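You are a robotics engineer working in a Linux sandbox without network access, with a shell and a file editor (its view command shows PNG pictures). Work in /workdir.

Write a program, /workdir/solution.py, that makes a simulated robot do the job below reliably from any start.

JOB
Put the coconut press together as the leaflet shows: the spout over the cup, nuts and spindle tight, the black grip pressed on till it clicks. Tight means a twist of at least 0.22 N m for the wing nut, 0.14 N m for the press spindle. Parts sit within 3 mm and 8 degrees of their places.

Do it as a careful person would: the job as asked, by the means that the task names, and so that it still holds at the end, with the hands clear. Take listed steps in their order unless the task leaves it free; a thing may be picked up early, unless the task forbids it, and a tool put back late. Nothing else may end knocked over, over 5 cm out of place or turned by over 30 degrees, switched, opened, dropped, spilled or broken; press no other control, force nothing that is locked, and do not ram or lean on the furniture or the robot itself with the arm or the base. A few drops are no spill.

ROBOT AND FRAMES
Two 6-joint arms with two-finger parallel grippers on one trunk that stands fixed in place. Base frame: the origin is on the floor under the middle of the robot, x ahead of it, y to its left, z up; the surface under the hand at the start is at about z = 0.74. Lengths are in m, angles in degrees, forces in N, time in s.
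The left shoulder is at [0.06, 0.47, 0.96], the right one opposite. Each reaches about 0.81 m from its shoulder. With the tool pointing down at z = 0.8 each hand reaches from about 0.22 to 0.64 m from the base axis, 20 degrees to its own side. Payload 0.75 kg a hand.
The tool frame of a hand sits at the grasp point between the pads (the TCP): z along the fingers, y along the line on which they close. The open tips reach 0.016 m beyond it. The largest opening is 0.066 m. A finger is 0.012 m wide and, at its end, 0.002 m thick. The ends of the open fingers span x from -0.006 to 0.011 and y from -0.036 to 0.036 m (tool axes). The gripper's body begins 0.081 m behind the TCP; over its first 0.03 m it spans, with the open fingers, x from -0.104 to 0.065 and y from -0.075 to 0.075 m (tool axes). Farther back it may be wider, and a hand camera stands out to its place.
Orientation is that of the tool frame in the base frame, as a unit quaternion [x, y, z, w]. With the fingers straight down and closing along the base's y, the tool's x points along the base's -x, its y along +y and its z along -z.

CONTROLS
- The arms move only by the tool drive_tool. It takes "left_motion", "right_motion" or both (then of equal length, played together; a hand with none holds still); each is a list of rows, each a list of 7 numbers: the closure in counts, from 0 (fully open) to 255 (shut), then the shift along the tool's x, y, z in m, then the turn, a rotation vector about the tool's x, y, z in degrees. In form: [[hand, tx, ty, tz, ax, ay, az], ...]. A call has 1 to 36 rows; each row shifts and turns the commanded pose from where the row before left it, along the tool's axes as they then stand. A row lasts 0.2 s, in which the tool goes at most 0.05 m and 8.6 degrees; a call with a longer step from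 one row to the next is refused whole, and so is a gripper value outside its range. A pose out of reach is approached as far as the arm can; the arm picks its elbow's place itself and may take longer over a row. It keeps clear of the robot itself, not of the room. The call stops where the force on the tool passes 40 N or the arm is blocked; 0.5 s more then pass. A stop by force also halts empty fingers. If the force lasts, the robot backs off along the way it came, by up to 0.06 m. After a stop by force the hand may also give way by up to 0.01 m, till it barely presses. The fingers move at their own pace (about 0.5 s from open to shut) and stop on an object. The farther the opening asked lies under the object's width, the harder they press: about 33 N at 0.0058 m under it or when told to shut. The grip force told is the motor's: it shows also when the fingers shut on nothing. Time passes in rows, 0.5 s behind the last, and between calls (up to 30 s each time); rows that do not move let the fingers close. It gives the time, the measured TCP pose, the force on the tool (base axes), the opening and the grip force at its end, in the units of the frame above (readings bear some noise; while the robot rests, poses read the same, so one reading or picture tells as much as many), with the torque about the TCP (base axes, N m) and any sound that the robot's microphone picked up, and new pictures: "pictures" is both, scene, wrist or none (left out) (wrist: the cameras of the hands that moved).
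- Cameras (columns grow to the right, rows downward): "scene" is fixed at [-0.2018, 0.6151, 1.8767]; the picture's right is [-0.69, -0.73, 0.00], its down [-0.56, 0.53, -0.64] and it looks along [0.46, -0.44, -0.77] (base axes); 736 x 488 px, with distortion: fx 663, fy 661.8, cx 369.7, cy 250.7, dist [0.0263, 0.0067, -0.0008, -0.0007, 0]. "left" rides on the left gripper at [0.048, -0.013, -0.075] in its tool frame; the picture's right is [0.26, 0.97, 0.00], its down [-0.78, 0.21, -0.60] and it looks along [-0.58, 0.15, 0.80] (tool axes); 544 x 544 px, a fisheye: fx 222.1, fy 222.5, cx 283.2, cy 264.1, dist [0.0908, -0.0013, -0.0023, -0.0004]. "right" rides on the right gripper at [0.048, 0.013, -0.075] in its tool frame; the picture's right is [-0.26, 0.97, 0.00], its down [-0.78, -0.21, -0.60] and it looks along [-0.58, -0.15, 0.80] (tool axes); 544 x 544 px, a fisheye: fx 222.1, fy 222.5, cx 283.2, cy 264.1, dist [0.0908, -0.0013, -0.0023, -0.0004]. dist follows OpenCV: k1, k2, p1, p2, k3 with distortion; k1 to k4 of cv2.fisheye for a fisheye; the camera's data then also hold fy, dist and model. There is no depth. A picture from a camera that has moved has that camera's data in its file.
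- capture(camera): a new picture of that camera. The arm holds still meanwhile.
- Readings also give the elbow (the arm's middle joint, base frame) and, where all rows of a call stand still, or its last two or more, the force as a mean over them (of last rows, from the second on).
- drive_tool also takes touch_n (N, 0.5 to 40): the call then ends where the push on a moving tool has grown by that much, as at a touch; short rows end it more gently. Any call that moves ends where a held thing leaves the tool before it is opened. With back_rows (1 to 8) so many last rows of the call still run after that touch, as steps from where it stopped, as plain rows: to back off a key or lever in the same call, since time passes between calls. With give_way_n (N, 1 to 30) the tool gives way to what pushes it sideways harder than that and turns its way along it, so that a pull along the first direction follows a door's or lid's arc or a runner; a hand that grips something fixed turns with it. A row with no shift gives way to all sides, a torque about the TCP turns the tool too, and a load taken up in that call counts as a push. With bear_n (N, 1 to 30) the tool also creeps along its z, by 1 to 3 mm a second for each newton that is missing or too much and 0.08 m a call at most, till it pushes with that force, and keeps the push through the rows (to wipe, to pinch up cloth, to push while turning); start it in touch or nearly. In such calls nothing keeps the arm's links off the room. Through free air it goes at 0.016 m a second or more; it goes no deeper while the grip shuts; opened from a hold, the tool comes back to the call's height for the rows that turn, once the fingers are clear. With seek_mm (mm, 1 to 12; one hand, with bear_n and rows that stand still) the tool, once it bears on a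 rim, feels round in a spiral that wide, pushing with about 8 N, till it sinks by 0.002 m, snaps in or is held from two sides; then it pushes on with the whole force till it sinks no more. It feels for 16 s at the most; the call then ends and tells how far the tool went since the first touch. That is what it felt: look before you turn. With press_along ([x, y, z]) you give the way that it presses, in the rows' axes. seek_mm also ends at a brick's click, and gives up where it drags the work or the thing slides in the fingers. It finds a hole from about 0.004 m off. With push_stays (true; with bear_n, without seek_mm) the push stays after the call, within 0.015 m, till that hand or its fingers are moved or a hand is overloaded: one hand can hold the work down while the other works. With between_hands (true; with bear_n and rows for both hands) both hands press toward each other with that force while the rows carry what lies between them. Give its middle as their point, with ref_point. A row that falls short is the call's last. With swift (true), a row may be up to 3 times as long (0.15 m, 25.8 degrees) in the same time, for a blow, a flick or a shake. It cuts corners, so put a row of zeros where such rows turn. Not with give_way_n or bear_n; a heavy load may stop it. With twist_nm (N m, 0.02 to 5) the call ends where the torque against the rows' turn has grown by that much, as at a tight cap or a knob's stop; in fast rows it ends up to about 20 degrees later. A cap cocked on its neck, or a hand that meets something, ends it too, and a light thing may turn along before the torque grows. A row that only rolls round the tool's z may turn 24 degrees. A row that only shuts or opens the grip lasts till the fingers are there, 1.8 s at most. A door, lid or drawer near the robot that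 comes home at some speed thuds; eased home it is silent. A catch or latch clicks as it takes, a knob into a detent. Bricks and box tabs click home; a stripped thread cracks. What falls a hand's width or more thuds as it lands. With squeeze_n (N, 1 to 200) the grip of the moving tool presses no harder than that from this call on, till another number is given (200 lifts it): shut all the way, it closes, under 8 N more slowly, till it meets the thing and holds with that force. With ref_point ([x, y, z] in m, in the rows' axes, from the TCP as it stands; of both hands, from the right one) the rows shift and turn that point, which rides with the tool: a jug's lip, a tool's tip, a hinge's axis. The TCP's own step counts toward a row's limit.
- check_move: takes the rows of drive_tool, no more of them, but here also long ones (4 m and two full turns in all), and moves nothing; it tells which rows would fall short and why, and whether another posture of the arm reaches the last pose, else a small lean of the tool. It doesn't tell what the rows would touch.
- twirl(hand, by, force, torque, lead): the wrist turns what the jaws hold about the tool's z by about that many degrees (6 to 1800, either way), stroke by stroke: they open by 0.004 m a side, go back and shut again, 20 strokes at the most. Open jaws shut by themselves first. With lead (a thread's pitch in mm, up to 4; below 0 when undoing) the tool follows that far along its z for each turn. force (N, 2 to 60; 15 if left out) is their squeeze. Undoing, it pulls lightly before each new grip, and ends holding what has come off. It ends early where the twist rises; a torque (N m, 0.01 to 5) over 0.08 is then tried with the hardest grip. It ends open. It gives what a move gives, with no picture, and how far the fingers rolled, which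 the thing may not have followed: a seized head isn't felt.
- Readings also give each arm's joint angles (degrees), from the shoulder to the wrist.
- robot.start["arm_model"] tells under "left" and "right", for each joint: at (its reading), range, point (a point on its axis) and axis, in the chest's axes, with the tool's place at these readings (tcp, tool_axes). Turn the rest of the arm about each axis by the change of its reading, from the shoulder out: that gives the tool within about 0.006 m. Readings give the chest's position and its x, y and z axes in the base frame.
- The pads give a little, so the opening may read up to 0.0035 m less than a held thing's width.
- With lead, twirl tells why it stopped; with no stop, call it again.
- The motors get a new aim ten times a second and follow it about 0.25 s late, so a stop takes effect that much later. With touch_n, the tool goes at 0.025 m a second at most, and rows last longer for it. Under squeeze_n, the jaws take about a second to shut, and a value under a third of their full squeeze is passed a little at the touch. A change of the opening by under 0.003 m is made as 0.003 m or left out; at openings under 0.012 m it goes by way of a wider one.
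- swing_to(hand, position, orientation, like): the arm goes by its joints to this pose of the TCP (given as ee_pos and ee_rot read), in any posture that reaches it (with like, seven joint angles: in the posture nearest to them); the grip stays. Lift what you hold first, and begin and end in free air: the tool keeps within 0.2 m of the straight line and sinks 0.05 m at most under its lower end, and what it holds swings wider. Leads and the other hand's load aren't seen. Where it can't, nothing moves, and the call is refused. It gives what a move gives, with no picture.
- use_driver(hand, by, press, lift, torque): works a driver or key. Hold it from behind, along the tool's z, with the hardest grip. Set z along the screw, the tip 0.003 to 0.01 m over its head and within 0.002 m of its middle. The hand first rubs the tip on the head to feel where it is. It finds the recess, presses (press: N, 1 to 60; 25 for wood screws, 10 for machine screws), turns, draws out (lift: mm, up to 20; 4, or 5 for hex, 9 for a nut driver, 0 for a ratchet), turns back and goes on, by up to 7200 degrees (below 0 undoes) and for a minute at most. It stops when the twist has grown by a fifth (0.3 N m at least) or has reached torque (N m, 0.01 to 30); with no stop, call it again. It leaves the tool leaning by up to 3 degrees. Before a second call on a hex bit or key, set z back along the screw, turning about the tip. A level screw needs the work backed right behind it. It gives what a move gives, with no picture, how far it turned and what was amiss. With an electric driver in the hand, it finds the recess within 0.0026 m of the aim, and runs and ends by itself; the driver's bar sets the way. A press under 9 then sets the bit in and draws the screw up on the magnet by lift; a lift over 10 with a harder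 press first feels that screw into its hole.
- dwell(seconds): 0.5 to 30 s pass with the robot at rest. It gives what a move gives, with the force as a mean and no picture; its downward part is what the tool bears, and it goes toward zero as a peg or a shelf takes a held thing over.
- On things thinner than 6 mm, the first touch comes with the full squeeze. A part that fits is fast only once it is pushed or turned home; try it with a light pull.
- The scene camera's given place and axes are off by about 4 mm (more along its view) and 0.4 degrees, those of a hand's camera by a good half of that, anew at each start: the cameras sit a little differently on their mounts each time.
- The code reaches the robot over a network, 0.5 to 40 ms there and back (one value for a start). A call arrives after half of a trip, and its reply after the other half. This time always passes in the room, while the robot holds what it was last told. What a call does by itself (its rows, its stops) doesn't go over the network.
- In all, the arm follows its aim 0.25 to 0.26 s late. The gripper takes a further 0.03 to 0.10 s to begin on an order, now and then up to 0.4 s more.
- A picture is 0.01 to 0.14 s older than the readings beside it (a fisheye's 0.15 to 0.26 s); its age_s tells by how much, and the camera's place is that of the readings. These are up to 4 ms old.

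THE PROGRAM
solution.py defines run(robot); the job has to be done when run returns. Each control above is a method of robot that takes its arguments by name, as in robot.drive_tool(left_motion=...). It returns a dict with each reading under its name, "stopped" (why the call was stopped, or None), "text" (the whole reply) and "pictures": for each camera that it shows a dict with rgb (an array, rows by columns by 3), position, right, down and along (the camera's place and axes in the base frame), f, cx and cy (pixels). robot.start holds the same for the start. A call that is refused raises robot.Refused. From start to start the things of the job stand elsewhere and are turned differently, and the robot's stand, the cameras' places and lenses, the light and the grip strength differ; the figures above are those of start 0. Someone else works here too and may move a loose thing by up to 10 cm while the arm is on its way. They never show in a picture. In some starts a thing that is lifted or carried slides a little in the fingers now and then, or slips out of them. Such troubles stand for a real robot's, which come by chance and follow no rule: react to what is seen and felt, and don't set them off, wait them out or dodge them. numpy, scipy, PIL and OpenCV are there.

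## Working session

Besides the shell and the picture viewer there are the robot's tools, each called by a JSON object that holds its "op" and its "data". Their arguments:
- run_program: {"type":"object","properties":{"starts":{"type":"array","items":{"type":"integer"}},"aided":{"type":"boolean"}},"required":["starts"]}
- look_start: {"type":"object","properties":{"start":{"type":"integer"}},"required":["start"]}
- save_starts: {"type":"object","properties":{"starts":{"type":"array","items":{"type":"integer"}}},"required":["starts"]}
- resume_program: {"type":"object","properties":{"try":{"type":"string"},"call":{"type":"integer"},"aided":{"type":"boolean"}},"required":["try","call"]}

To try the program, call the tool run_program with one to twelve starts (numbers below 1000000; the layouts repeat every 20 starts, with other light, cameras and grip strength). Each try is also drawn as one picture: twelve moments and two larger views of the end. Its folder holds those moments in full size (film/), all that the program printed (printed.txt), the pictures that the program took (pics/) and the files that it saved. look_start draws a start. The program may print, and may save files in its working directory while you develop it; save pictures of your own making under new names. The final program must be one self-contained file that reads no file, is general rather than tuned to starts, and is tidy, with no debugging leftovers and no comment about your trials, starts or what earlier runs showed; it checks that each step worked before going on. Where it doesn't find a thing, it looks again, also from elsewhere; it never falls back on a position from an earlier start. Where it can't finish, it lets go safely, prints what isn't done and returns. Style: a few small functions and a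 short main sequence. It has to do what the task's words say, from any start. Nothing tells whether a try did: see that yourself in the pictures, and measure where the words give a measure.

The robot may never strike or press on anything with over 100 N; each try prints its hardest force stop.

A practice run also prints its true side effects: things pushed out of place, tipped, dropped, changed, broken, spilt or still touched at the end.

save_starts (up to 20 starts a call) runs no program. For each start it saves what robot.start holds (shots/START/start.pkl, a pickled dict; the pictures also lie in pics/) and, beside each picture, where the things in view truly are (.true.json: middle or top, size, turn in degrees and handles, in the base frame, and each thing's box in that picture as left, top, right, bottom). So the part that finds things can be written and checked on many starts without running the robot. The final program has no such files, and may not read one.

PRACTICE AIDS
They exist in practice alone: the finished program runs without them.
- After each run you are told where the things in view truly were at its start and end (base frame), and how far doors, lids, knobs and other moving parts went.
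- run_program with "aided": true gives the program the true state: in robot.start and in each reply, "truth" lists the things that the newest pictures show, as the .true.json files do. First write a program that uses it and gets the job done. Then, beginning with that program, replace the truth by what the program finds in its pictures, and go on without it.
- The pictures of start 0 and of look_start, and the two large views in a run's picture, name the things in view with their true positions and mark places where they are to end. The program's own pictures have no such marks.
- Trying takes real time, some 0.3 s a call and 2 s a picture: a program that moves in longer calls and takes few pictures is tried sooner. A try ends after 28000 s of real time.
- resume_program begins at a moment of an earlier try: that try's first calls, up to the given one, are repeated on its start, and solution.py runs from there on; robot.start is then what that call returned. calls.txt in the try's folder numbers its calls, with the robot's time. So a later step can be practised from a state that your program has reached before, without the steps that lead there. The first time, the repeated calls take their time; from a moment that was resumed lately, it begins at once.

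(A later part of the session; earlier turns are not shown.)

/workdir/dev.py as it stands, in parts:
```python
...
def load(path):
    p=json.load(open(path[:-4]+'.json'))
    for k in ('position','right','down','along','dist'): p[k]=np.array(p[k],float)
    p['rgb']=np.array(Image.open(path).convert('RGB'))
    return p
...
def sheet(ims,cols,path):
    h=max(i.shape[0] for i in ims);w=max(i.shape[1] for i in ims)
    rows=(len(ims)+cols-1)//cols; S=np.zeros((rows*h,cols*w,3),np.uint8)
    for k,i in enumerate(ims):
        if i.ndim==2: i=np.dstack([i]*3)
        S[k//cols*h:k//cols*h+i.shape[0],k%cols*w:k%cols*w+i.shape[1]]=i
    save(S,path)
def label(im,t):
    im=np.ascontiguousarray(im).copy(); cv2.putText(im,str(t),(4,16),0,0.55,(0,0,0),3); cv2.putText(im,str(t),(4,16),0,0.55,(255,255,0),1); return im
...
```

{"op": "run_program", "data": {"starts": [1,2,3,5,8,9], "aided": true}}

```text
start 1: the program ran to its end; ended at 62 s after 25 calls; force stops 0; side effects: none; picture: runs/006_start1/film.png
truly, at the start (base frame, m): press frame middle [0.381, -0.081, 0.842], turned 153.0 degrees; milk cup middle [0.316, 0.187, 0.764], turned -91.0 degrees; milk strainer middle [0.329, 0.301, 0.755], turned -91.0 degrees; drip pan middle [0.496, 0.299, 0.757], turned -91.0 degrees; press basket middle [0.521, 0.175, 0.778], turned -91.0 degrees; plunger middle [0.419, 0.181, 0.762], turned -91.0 degrees; post spacer middle [0.445, -0.295, 0.763], turned -90.0 degrees; post spacer middle [0.445, -0.35, 0.763], turned -90.0 degrees; cross bar middle [0.52, -0.38, 0.75], turned -90.0 degrees; thick washer middle [0.375, -0.295, 0.757], turned -90.0 degrees; thick washer middle [0.375, -0.35, 0.757], turned -90.0 degrees; wing nut middle [0.3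, -0.3, 0.754], turned -90.0 degrees; wing nut middle [0.3, -0.372, 0.754], turned -90.0 degrees; press spindle middle [0.445, -0.44, 0.776], turned -90.0 degrees; star grip middle [0.35, -0.45, 0.757], turned -90.0 degrees; fittings tray middle [0.41, -0.38, 0.755], turned -90.0 degrees
truly, at the end (base frame, m): press frame middle [0.381, -0.081, 0.842], turned 153.0 degrees; milk cup middle [0.316, 0.187, 0.764], turned -91.0 degrees; milk strainer middle [0.329, 0.301, 0.755], turned -91.0 degrees; drip pan middle [0.496, 0.299, 0.757], turned -91.0 degrees; press basket middle [0.521, 0.175, 0.778], turned -91.0 degrees; plunger middle [0.419, 0.181, 0.762], turned -91.0 degrees; post spacer middle [0.445, -0.295, 0.763], turned -90.0 degrees; post spacer middle [0.445, -0.35, 0.763], turned -90.0 degrees; cross bar middle [0.52, -0.38, 0.75], turned -90.0 degrees; thick washer middle [0.375, -0.295, 0.757], turned -90.0 degrees; thick washer middle [0.375, -0.35, 0.757], turned -90.0 degrees; wing nut middle [0.3, -0.3, 0.754], turned -90.0 degrees; wing nut middle [0.3, -0.372, 0.754], turned -90.0 degrees; press spindle middle [0.445, -0.44, 0.776], turned -90.0 degrees; star grip middle [0.35, -0.45, 0.757], turned -90.0 degrees; fittings tray middle [0.41, -0.38, 0.755], turned -90.0 degrees
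True [-1.11  0.06 -2.09 -0.14 -0.11 -0.02]
[0.71 0.33 0.44 0.15 0.23 0.31 0.71 0.16]
right score 0.71 n 433 innov [-37.06   4.73  -2.18   1.47   1.31   0.29] sd [39.47 39.53 23.23  3.57  2.44 10.4 ]
right score 0.70 n 375 innov [-2.04 -1.98 -0.41  0.04  0.22 -0.04] sd [2.24 3.01 1.01 0.4  0.43 0.28]
right score 0.70 n 235 innov [ 4.54  5.21  2.22 -0.06 -0.13 -0.01] sd [4.   3.08 2.51 0.34 0.35 0.3 ]
right score 0.72 n 128 innov [ 0.53  2.18  0.59 -0.11  0.1   0.23] sd [1.5  1.22 1.37 0.22 0.22 0.25]
right score 0.90 n 39 innov [-1.96 -2.75 -0.28 -0.16  0.28 -0.21] sd [1.02 1.61 1.66 0.25 0.23 0.21]
True [-0.75  0.54 -1.48  0.11  0.18  0.05]
left score 0.43 n 330 innov [ 0.86 21.63 21.55  2.24 -0.92 -0.09] sd [31.74 26.14 30.11  2.31  3.67  3.2 ]
left score 0.39 n 363 innov [ 1.98 -4.05 -2.53  0.07 -1.25  0.09] sd [2.28 2.25 1.84 0.55 0.56 0.34]
left score 0.57 n 101 innov [-9.14  8.1   8.64  1.36 -0.96  0.32] sd [3.45 2.74 3.64 0.52 0.56 0.4 ]
left score 0.45 n 74 innov [-5.29 -3.31 -1.3   0.37 -0.93  0.39] sd [2.16 1.48 1.96 0.37 0.34 0.32]
left score 0.00 n 0 innov [-0.  0.  0. -0.  0.  0.] sd [2.12 1.52 2.24 0.39 0.32 0.28]
frame [382.23 -78.54] 152.46 [array([-0.39, -0.65,  1.84,  4.34, -4.42,  2.14,  0.63,  0.59,  0.02]), array([-0.46, -0.03, -0.02,  1.71, -0.5 ,  3.35, -0.16,  0.23,  0.04])]
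calls 25 cpu 5

start 2: the program ran to its end; ended at 59 s after 25 calls; force stops 0; side effects: none; picture: runs/006_start2/film.png
truly, at the start (base frame, m): press frame middle [0.495, -0.08, 0.842], turned -21.0 degrees; milk cup middle [0.352, 0.203, 0.764], turned -89.0 degrees; milk strainer middle [0.361, 0.318, 0.755], turned -89.0 degrees; drip pan middle [0.528, 0.321, 0.757], turned -89.0 degrees; press basket middle [0.557, 0.198, 0.778], turned -89.0 degrees; plunger middle [0.455, 0.201, 0.762], turned -89.0 degrees; post spacer middle [0.489, -0.272, 0.763], turned -89.0 degrees; post spacer middle [0.49, -0.327, 0.763], turned -89.0 degrees; cross bar middle [0.565, -0.356, 0.75], turned -89.0 degrees; thick washer middle [0.419, -0.273, 0.757], turned -89.0 degrees; thick washer middle [0.42, -0.328, 0.757], turned -89.0 degrees; wing nut middle [0.344, -0.28, 0.754], turned -89.0 degrees; wing nut middle [0.345, -0.352, 0.754], turned -89.0 degrees; press spindle middle [0.492, -0.417, 0.776], turned -89.0 degrees; star grip middle [0.397, -0.429, 0.757], turned -89.0 degrees; fittings tray middle [0.455, -0.358, 0.755], turned -89.0 degrees
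truly, at the end (base frame, m): press frame middle [0.495, -0.08, 0.842], turned -21.0 degrees; milk cup middle [0.352, 0.203, 0.764], turned -89.0 degrees; milk strainer middle [0.361, 0.318, 0.755], turned -89.0 degrees; drip pan middle [0.528, 0.321, 0.757], turned -89.0 degrees; press basket middle [0.557, 0.198, 0.778], turned -89.0 degrees; plunger middle [0.455, 0.201, 0.762], turned -89.0 degrees; post spacer middle [0.489, -0.272, 0.763], turned -89.0 degrees; post spacer middle [0.49, -0.327, 0.763], turned -89.0 degrees; cross bar middle [0.565, -0.356, 0.75], turned -89.0 degrees; thick washer middle [0.419, -0.273, 0.757], turned -89.0 degrees; thick washer middle [0.42, -0.328, 0.757], turned -89.0 degrees; wing nut middle [0.344, -0.28, 0.754], turned -89.0 degrees; wing nut middle [0.345, -0.352, 0.754], turned -89.0 degrees; press spindle middle [0.492, -0.417, 0.776], turned -89.0 degrees; star grip middle [0.397, -0.429, 0.757], turned -89.0 degrees; fittings tray middle [0.455, -0.358, 0.755], turned -89.0 degrees
True [ 1.01 -1.18 -5.35  0.02  0.08  0.01]
[0.68 0.37 0.57 0.18 0.28 0.29 0.15 0.36]
right score 0.68 n 311 innov [-3.05  1.36  5.55  2.01  0.02  2.33] sd [40.75 40.27 29.72  3.57  2.43 10.4 ]
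right score 0.64 n 423 innov [ 1.29 -0.4   0.02 -0.02 -0.03 -0.1 ] sd [2.7  2.47 1.36 0.45 0.46 0.31]
right score 0.61 n 282 innov [ 2.06  2.84  1.55  0.29  0.05 -0.03] sd [4.39 3.57 2.72 0.35 0.37 0.31]
right score 0.55 n 214 innov [-0.48  0.27 -0.32 -0.1   0.01  0.05] sd [1.65 1.19 1.45 0.24 0.27 0.26]
right score 0.64 n 238 innov [-0.39  1.76  0.84 -0.02  0.09 -0.07] sd [1.1  1.47 1.77 0.26 0.27 0.22]
True [-1.13 -0.17  2.6   0.01  0.1   0.11]
left score 0.67 n 210 innov [-31.83 -10.4   -0.6    0.27   1.49  -7.21] sd [32.22 30.41 35.82  2.4   3.61  3.28]
left score 0.75 n 217 innov [ 1.21 -3.12  0.27 -0.23 -0.21 -0.3 ] sd [2.36 2.34 1.92 0.44 0.45 0.33]
left score 0.72 n 202 innov [-2.97  0.07 -0.2  -0.05  0.13 -0.13] sd [3.21 2.43 3.65 0.34 0.39 0.31]
left score 0.68 n 52 innov [-1.77 -0.95  0.78 -0.13 -0.08  0.  ] sd [1.87 1.41 1.82 0.22 0.26 0.26]
left score 0.68 n 37 innov [-0.74  0.82 -1.87  0.13  0.18  0.01] sd [1.71 1.38 2.03 0.24 0.28 0.23]
frame [496.1  -83.73] -21.57 [array([-0.46,  0.99, -1.08, -0.01, -1.11, -7.65, -0.17,  0.05, -0.  ]), array([-0.4 ,  0.67, -0.46, -0.93,  1.66, -0.61, -0.17,  0.01,  0.03])]
calls 25 cpu 4

start 3: the program ran to its end; ended at 59 s after 25 calls; force stops 0; side effects: none; picture: runs/006_start3/film.png
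truly, at the start (base frame, m): press frame middle [0.46, 0.016, 0.842], turned -172.0 degrees; milk cup middle [0.343, 0.263, 0.764], turned -95.0 degrees; milk strainer middle [0.364, 0.376, 0.755], turned -95.0 degrees; drip pan middle [0.531, 0.362, 0.757], turned -95.0 degrees; press basket middle [0.547, 0.236, 0.778], turned -95.0 degrees; plunger middle [0.446, 0.25, 0.762], turned -95.0 degrees; post spacer middle [0.501, -0.178, 0.763], turned -89.0 degrees; post spacer middle [0.502, -0.233, 0.763], turned -89.0 degrees; cross bar middle [0.577, -0.262, 0.75], turned -89.0 degrees; thick washer middle [0.431, -0.179, 0.757], turned -89.0 degrees; thick washer middle [0.432, -0.234, 0.757], turned -89.0 degrees; wing nut middle [0.356, -0.186, 0.754], turned -89.0 degrees; wing nut middle [0.357, -0.257, 0.754], turned -89.0 degrees; press spindle middle [0.503, -0.323, 0.776], turned -89.0 degrees; star grip middle [0.408, -0.335, 0.757], turned -89.0 degrees; fittings tray middle [0.467, -0.264, 0.755], turned -89.0 degrees
truly, at the end (base frame, m): press frame middle [0.46, 0.016, 0.842], turned -172.0 degrees; milk cup middle [0.343, 0.263, 0.764], turned -95.0 degrees; milk strainer middle [0.364, 0.376, 0.755], turned -95.0 degrees; drip pan middle [0.531, 0.362, 0.757], turned -95.0 degrees; press basket middle [0.547, 0.236, 0.778], turned -95.0 degrees; plunger middle [0.446, 0.25, 0.762], turned -95.0 degrees; post spacer middle [0.501, -0.178, 0.763], turned -89.0 degrees; post spacer middle [0.502, -0.233, 0.763], turned -89.0 degrees; cross bar middle [0.577, -0.262, 0.75], turned -89.0 degrees; thick washer middle [0.431, -0.179, 0.757], turned -89.0 degrees; thick washer middle [0.432, -0.234, 0.757], turned -89.0 degrees; wing nut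 middle [0.356, -0.186, 0.754], turned -89.0 degrees; wing nut middle [0.357, -0.257, 0.754], turned -89.0 degrees; press spindle middle [0.503, -0.323, 0.776], turned -89.0 degrees; star grip middle [0.408, -0.335, 0.757], turned -89.0 degrees; basket tray middle [0.454, 0.317, 0.748], turned -95.0 degrees
True [ 0.99  2.24 -0.67 -0.21  0.04 -0.08]
[0.36 0.13 0.7  0.58 0.27 0.44 0.13 0.09]
right score 0.70 n 242 innov [-0.26  0.37 12.01 -3.28 -0.58 -5.34] sd [42.03 40.17 31.95  2.58  3.46 10.4 ]
right score 0.66 n 318 innov [-1.01 -0.76 -0.22 -0.15  0.16 -0.06] sd [3.15 2.38 1.58 0.43 0.42 0.31]
right score 0.60 n 213 innov [-2.51 -0.87  0.54 -0.17 -0.03  0.1 ] sd [4.57 2.64 3.02 0.34 0.36 0.31]
right score 0.64 n 66 innov [ 2.11  1.65 -0.55  0.12 -0.03  0.03] sd [1.88 1.16 1.66 0.22 0.26 0.27]
right score 0.71 n 50 innov [ 0.89  1.47  0.46 -0.11  0.24  0.15] sd [1.52 1.39 2.05 0.25 0.29 0.25]
True [-1.72 -1.27  2.11 -0.09  0.12  0.15]
left score 0.62 n 343 innov [ -2.13 -18.91  -2.34  -1.11  -0.75   1.48] sd [30.48 28.75 30.34  3.28  2.83  3.23]
left score 0.63 n 402 innov [-1.15 -0.24  0.53 -0.02  0.22 -0.07] sd [2.18 2.21 1.23 0.43 0.43 0.3 ]
left score 0.63 n 276 innov [-1.51  2.26  0.79  0.15 -0.2   0.13] sd [3.09 2.35 3.08 0.36 0.37 0.31]
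left score 0.65 n 177 innov [-0.47  0.31  0.59 -0.11 -0.1  -0.03] sd [1.71 1.18 1.53 0.23 0.25 0.26]
left score 0.70 n 124 innov [ 0.46  0.26  0.9   0.06 -0.21  0.11] sd [1.21 1.45 1.67 0.25 0.24 0.22]
frame [459.33   6.97] -172.67 [array([-0.86,  0.33, -0.22, -0.05, -1.31,  0.7 , -0.06, -0.25,  0.06]), array([ 0.77, -0.95,  0.08, -3.32,  1.13,  0.04,  0.52,  0.56,  0.07])]
calls 25 cpu 5

start 5: the program ran to its end; ended at 61 s after 25 calls; force stops 0; side effects: none; picture: runs/006_start5/film.png
truly, at the start (base frame, m): press frame middle [0.512, -0.136, 0.842], turned 60.0 degrees; milk cup middle [0.319, 0.122, 0.764], turned -90.0 degrees; milk strainer middle [0.33, 0.237, 0.755], turned -90.0 degrees; drip pan middle [0.497, 0.237, 0.757], turned -90.0 degrees; press basket middle [0.524, 0.113, 0.778], turned -90.0 degrees; plunger middle [0.422, 0.118, 0.762], turned -90.0 degrees; post spacer middle [0.492, -0.362, 0.763], turned -84.0 degrees; post spacer middle [0.497, -0.417, 0.763], turned -84.0 degrees; cross bar middle [0.575, -0.44, 0.75], turned -84.0 degrees; thick washer middle [0.422, -0.369, 0.757], turned -84.0 degrees; thick washer middle [0.427, -0.424, 0.757], turned -84.0 degrees; wing nut middle [0.348, -0.382, 0.754], turned -84.0 degrees; wing nut middle [0.355, -0.453, 0.754], turned -84.0 degrees; press spindle middle [0.506, -0.507, 0.776], turned -84.0 degrees; star grip middle [0.412, -0.526, 0.757], turned -84.0 degrees; basket tray middle [0.425, 0.186, 0.748], turned -90.0 degrees
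truly, at the end (base frame, m): press frame middle [0.512, -0.136, 0.842], turned 60.0 degrees; milk cup middle [0.319, 0.122, 0.764], turned -90.0 degrees; milk strainer middle [0.33, 0.237, 0.755], turned -90.0 degrees; drip pan middle [0.497, 0.237, 0.757], turned -90.0 degrees; press basket middle [0.524, 0.113, 0.778], turned -90.0 degrees; plunger middle [0.422, 0.118, 0.762], turned -90.0 degrees; post spacer middle [0.492, -0.362, 0.763], turned -84.0 degrees; post spacer middle [0.497, -0.417, 0.763], turned -84.0 degrees; cross bar middle [0.575, -0.44, 0.75], turned -84.0 degrees; thick washer middle [0.422, -0.369, 0.757], turned -84.0 degrees; thick washer middle [0.427, -0.424, 0.757], turned -84.0 degrees; wing nut middle [0.348, -0.382, 0.754], turned -84.0 degrees; wing nut middle [0.355, -0.453, 0.754], turned -84.0 degrees; press spindle middle [0.506, -0.507, 0.776], turned -84.0 degrees; star grip middle [0.412, -0.526, 0.757], turned -84.0 degrees; fittings tray middle [0.465, -0.45, 0.755], turned -84.0 degrees
True [-1.2  -1.55 -0.99  0.04 -0.06  0.31]
[0.77 0.34 0.48 0.34 0.23 0.1  0.18 0.18]
right score 0.77 n 355 innov [ 3.93  1.93 -2.53  2.07  0.4   1.15] sd [40.45 39.56 27.03  2.28  3.67 10.4 ]
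right score 0.77 n 468 innov [ 1.95 -2.31  0.2  -0.1  -0.16 -0.17] sd [2.86 2.24 1.4  0.43 0.42 0.3 ]
right score 0.69 n 322 innov [ 0.91  1.5   2.91  0.42 -0.28  0.15] sd [3.24 4.01 2.57 0.34 0.35 0.3 ]
right score 0.65 n 186 innov [-0.81  0.18  1.    0.04 -0.05 -0.17] sd [1.2  1.42 1.43 0.21 0.22 0.23]
right score 0.68 n 292 innov [ 0.86  0.54  2.36  0.08 -0.07  0.13] sd [1.34 1.   1.59 0.22 0.24 0.2 ]
True [-0.95 -1.85 -0.51 -0.06  0.21  0.33]
left score 0.79 n 83 innov [ 7.66 -3.43  4.38 -0.7  -0.6   0.9 ] sd [32.6  31.8  39.11  3.73  2.21  3.26]
left score 0.72 n 189 innov [ 0.15 -0.66 -0.86  0.11 -0.33  0.  ] sd [2.69 2.49 3.59 0.55 0.58 0.35]
left score 0.70 n 163 innov [ 0.95 -1.15 -2.55  0.01 -0.16  0.07] sd [2.87 3.25 3.9  0.46 0.36 0.33]
left score 0.45 n 69 innov [-2.21  0.36  0.43  0.11  0.13 -0.09] sd [1.71 1.87 2.06 0.26 0.24 0.27]
left score 0.75 n 27 innov [ 4.46 -0.64 -3.61 -0.27 -0.39  0.16] sd [1.46 1.98 2.3  0.28 0.26 0.25]
frame [ 511.86 -132.06] 60.84 [array([ 0.42, -0.73,  1.16, -1.34, -0.43,  0.82,  0.13,  0.49, -0.12]), array([ 1.44,  0.33, -0.37, -2.28, -0.55,  1.67, -0.12, -0.34, -0.03])]
calls 25 cpu 5

start 8: the program ran to its end; ended at 60 s after 25 calls; force stops 0; side effects: none; picture: runs/006_start8/film.png
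truly, at the start (base frame, m): press frame middle [0.475, -0.111, 0.842], turned -17.0 degrees; milk cup middle [0.359, 0.11, 0.764], turned -82.0 degrees; milk strainer middle [0.354, 0.225, 0.755], turned -82.0 degrees; drip pan middle [0.519, 0.249, 0.757], turned -82.0 degrees; press basket middle [0.563, 0.13, 0.778], turned -82.0 degrees; plunger middle [0.461, 0.121, 0.762], turned -82.0 degrees; post spacer middle [0.504, -0.302, 0.763], turned -91.0 degrees; post spacer middle [0.503, -0.357, 0.763], turned -91.0 degrees; cross bar middle [0.578, -0.388, 0.75], turned -91.0 degrees; thick washer middle [0.434, -0.301, 0.757], turned -91.0 degrees; thick washer middle [0.433, -0.356, 0.757], turned -91.0 degrees; wing nut middle [0.359, -0.305, 0.754], turned -91.0 degrees; wing nut middle [0.358, -0.377, 0.754], turned -91.0 degrees; press spindle middle [0.502, -0.447, 0.776], turned -91.0 degrees; star grip middle [0.407, -0.456, 0.757], turned -91.0 degrees; fittings tray middle [0.468, -0.387, 0.755], turned -91.0 degrees
truly, at the end (base frame, m): press frame middle [0.475, -0.111, 0.842], turned -17.0 degrees; milk cup middle [0.359, 0.11, 0.764], turned -82.0 degrees; milk strainer middle [0.354, 0.225, 0.755], turned -82.0 degrees; drip pan middle [0.519, 0.249, 0.757], turned -82.0 degrees; press basket middle [0.563, 0.13, 0.778], turned -82.0 degrees; plunger middle [0.461, 0.121, 0.762], turned -82.0 degrees; post spacer middle [0.504, -0.302, 0.763], turned -91.0 degrees; post spacer middle [0.503, -0.357, 0.763], turned -91.0 degrees; cross bar middle [0.578, -0.388, 0.75], turned -91.0 degrees; thick washer middle [0.434, -0.301, 0.757], turned -91.0 degrees; thick washer middle [0.433, -0.356, 0.757], turned -91.0 degrees; wing nut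 middle [0.359, -0.305, 0.754], turned -91.0 degrees; wing nut middle [0.358, -0.377, 0.754], turned -91.0 degrees; press spindle middle [0.502, -0.447, 0.776], turned -91.0 degrees; star grip middle [0.407, -0.456, 0.757], turned -91.0 degrees; fittings tray middle [0.468, -0.387, 0.755], turned -91.0 degrees
True [ 1.11  0.27  0.   -0.03 -0.1   0.1 ]
[0.64 0.52 0.33 0.2  0.31 0.26 0.44 0.23]
right score 0.64 n 381 innov [-3.54  1.6   2.13  0.22  1.48 -0.57] sd [39.78 40.15 26.73  3.44  2.61 10.4 ]
right score 0.62 n 467 innov [ 0.14 -0.75  0.44 -0.07 -0.12 -0.05] sd [2.36 2.64 1.21 0.42 0.43 0.3 ]
right score 0.61 n 308 innov [ 2.49 -0.26 -1.34 -0.16  0.   -0.  ] sd [4.34 3.05 2.65 0.35 0.36 0.31]
right score 0.56 n 234 innov [ 0.    1.52  1.01  0.08 -0.04  0.09] sd [1.61 1.14 1.35 0.24 0.26 0.26]
right score 0.63 n 252 innov [-0.03  0.46 -0.36 -0.1  -0.03  0.01] sd [1.07 1.41 1.7  0.25 0.26 0.22]
True [-4.9   1.45  0.08 -0.16 -0.01  0.27]
left score 0.74 n 168 innov [-4.61 15.08 -7.59  1.86  0.87  0.58] sd [32.99 30.09 36.45  2.53  3.52  3.31]
left score 0.75 n 225 innov [ 0.36  1.93  0.82  0.11 -0.11  0.18] sd [2.3  2.3  1.99 0.42 0.42 0.34]
left score 0.75 n 154 innov [-0.01  0.59 -0.2   0.04  0.01  0.11] sd [3.3  2.39 3.72 0.34 0.38 0.32]
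left score 0.56 n 42 innov [-3.07 -1.61  0.72 -0.12 -0.06 -0.21] sd [2.01 1.36 1.9  0.23 0.25 0.27]
left score 0.85 n 16 innov [ 1.29  0.98 -0.65  0.08 -0.05  0.19] sd [1.8  1.48 2.17 0.25 0.28 0.25]
frame [ 479.03 -114.  ] -17.26 [array([ 0.17,  0.93, -1.41, -1.52, -0.89,  0.98, -0.05, -0.04, -0.08]), array([-0.04,  0.34,  0.71, -0.9 , -1.11, -1.4 , -0.15, -0.35, -0.  ])]
calls 25 cpu 4

start 9: the program ran to its end; ended at 62 s after 25 calls; force stops 0; side effects: none; picture: runs/006_start9/film.png
truly, at the start (base frame, m): press frame middle [0.527, 0.025, 0.842], turned -103.0 degrees; milk cup middle [0.326, 0.244, 0.764], turned -93.0 degrees; milk strainer middle [0.342, 0.358, 0.755], turned -93.0 degrees; drip pan middle [0.509, 0.351, 0.757], turned -93.0 degrees; press basket middle [0.53, 0.225, 0.778], turned -93.0 degrees; plunger middle [0.429, 0.235, 0.762], turned -93.0 degrees; post spacer middle [0.494, -0.174, 0.763], turned -85.0 degrees; post spacer middle [0.499, -0.228, 0.763], turned -85.0 degrees; cross bar middle [0.576, -0.252, 0.75], turned -85.0 degrees; thick washer middle [0.425, -0.18, 0.757], turned -85.0 degrees; thick washer middle [0.429, -0.234, 0.757], turned -85.0 degrees; wing nut middle [0.35, -0.191, 0.754], turned -85.0 degrees; wing nut middle [0.357, -0.263, 0.754], turned -85.0 degrees; press spindle middle [0.507, -0.318, 0.776], turned -85.0 degrees; star grip middle [0.413, -0.336, 0.757], turned -85.0 degrees; fittings tray middle [0.467, -0.261, 0.755], turned -85.0 degrees
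truly, at the end (base frame, m): press frame middle [0.527, 0.025, 0.842], turned -103.0 degrees; milk cup middle [0.326, 0.244, 0.764], turned -93.0 degrees; milk strainer middle [0.342, 0.358, 0.755], turned -93.0 degrees; drip pan middle [0.509, 0.351, 0.757], turned -93.0 degrees; press basket middle [0.53, 0.225, 0.778], turned -93.0 degrees; plunger middle [0.429, 0.235, 0.762], turned -93.0 degrees; post spacer middle [0.494, -0.174, 0.763], turned -85.0 degrees; post spacer middle [0.499, -0.228, 0.763], turned -85.0 degrees; cross bar middle [0.576, -0.252, 0.75], turned -85.0 degrees; thick washer middle [0.425, -0.18, 0.757], turned -85.0 degrees; thick washer middle [0.429, -0.234, 0.757], turned -85.0 degrees; wing nut middle [0.35, -0.191, 0.754], turned -85.0 degrees; wing nut middle [0.357, -0.263, 0.754], turned -85.0 degrees; press spindle middle [0.507, -0.318, 0.776], turned -85.0 degrees; star grip middle [0.413, -0.336, 0.757], turned -85.0 degrees; basket tray middle [0.434, 0.303, 0.748], turned -93.0 degrees
True [-2.28 -0.79 -3.37 -0.   -0.17 -0.15]
[0.63 0.6  0.6  0.48 0.16 0.36 0.2  0.48]
right score 0.63 n 129 innov [-4.89 -2.68  0.86 -0.41  0.32 -0.89] sd [40.42 42.72 34.72  2.8   3.29 10.4 ]
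right score 0.42 n 229 innov [ 1.58 -1.68  0.31  0.09 -0.08  0.04] sd [2.6  2.7  2.   0.66 0.68 0.32]
right score 0.37 n 242 innov [ 0.31 -2.02 -3.12 -0.14  0.06  0.02] sd [3.44 5.24 3.46 0.45 0.39 0.32]
right score 0.42 n 96 innov [-0.89  0.61 -3.01 -0.16  0.28  0.17] sd [2.62 6.43 3.74 0.46 0.4  0.36]
right score 0.52 n 97 innov [-0.1   0.94 -0.88 -0.05  0.08  0.13] sd [3.18 1.49 2.59 0.31 0.34 0.28]
True [-0.13 -0.81  4.27  0.24  0.19  0.19]
left score 0.37 n 268 innov [ 8.78 -1.98 -0.18 -2.05 -1.37 -1.61] sd [30.55 31.49 32.67  3.44  2.64  3.3 ]
left score 0.35 n 365 innov [ 5.98 -3.73  3.52 -1.6  -2.55 -1.61] sd [30.43 30.09 32.48  3.31  2.84  3.29]
left score 0.32 n 286 innov [  8.68   9.48 -13.63  -1.13  -1.5   -1.85] sd [28.65 34.65 32.19  3.73  2.12  3.29]
left score 0.39 n 133 innov [ 0.4  15.01 -9.99 -0.33 -1.88 -3.05] sd [25.51 32.51 32.51  3.67  2.02  3.38]
left score 0.31 n 218 innov [17.16 14.29  9.67 -1.52 -1.46 -1.64] sd [25.66 32.03 30.76  3.82  2.04  3.32]
frame [529.14  20.38] 76.35 [array([0., 0., 0., 0., 0., 0., 0., 0., 0.]), array([ 0.13, -0.04,  0.06,  0.65, -0.2 ,  1.03,  0.22,  0.03,  0.03])]
calls 25 cpu 5
```

```bash
cd /workdir && python3 - <<'E'
from dev import *
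import glob
ims=[]
for run,idx in (('006_start9',[0,1,5,6]),('006_start1',[0,5,6,7]),('006_start5',[2,3,4,7])):
    fs=sorted(glob.glob(f'runs/{run}/pics/*.png'))[3:]
    ims+=[label(cv2.resize(load(fs[i])['rgb'][:450],None,fx=.8,fy=.8,interpolation=cv2.INTER_AREA),run[4:]+fs[i][-14:-4]) for i in idx]
sheet(ims,4,'tmp/a.png')
E
```

```text
(no output)
```

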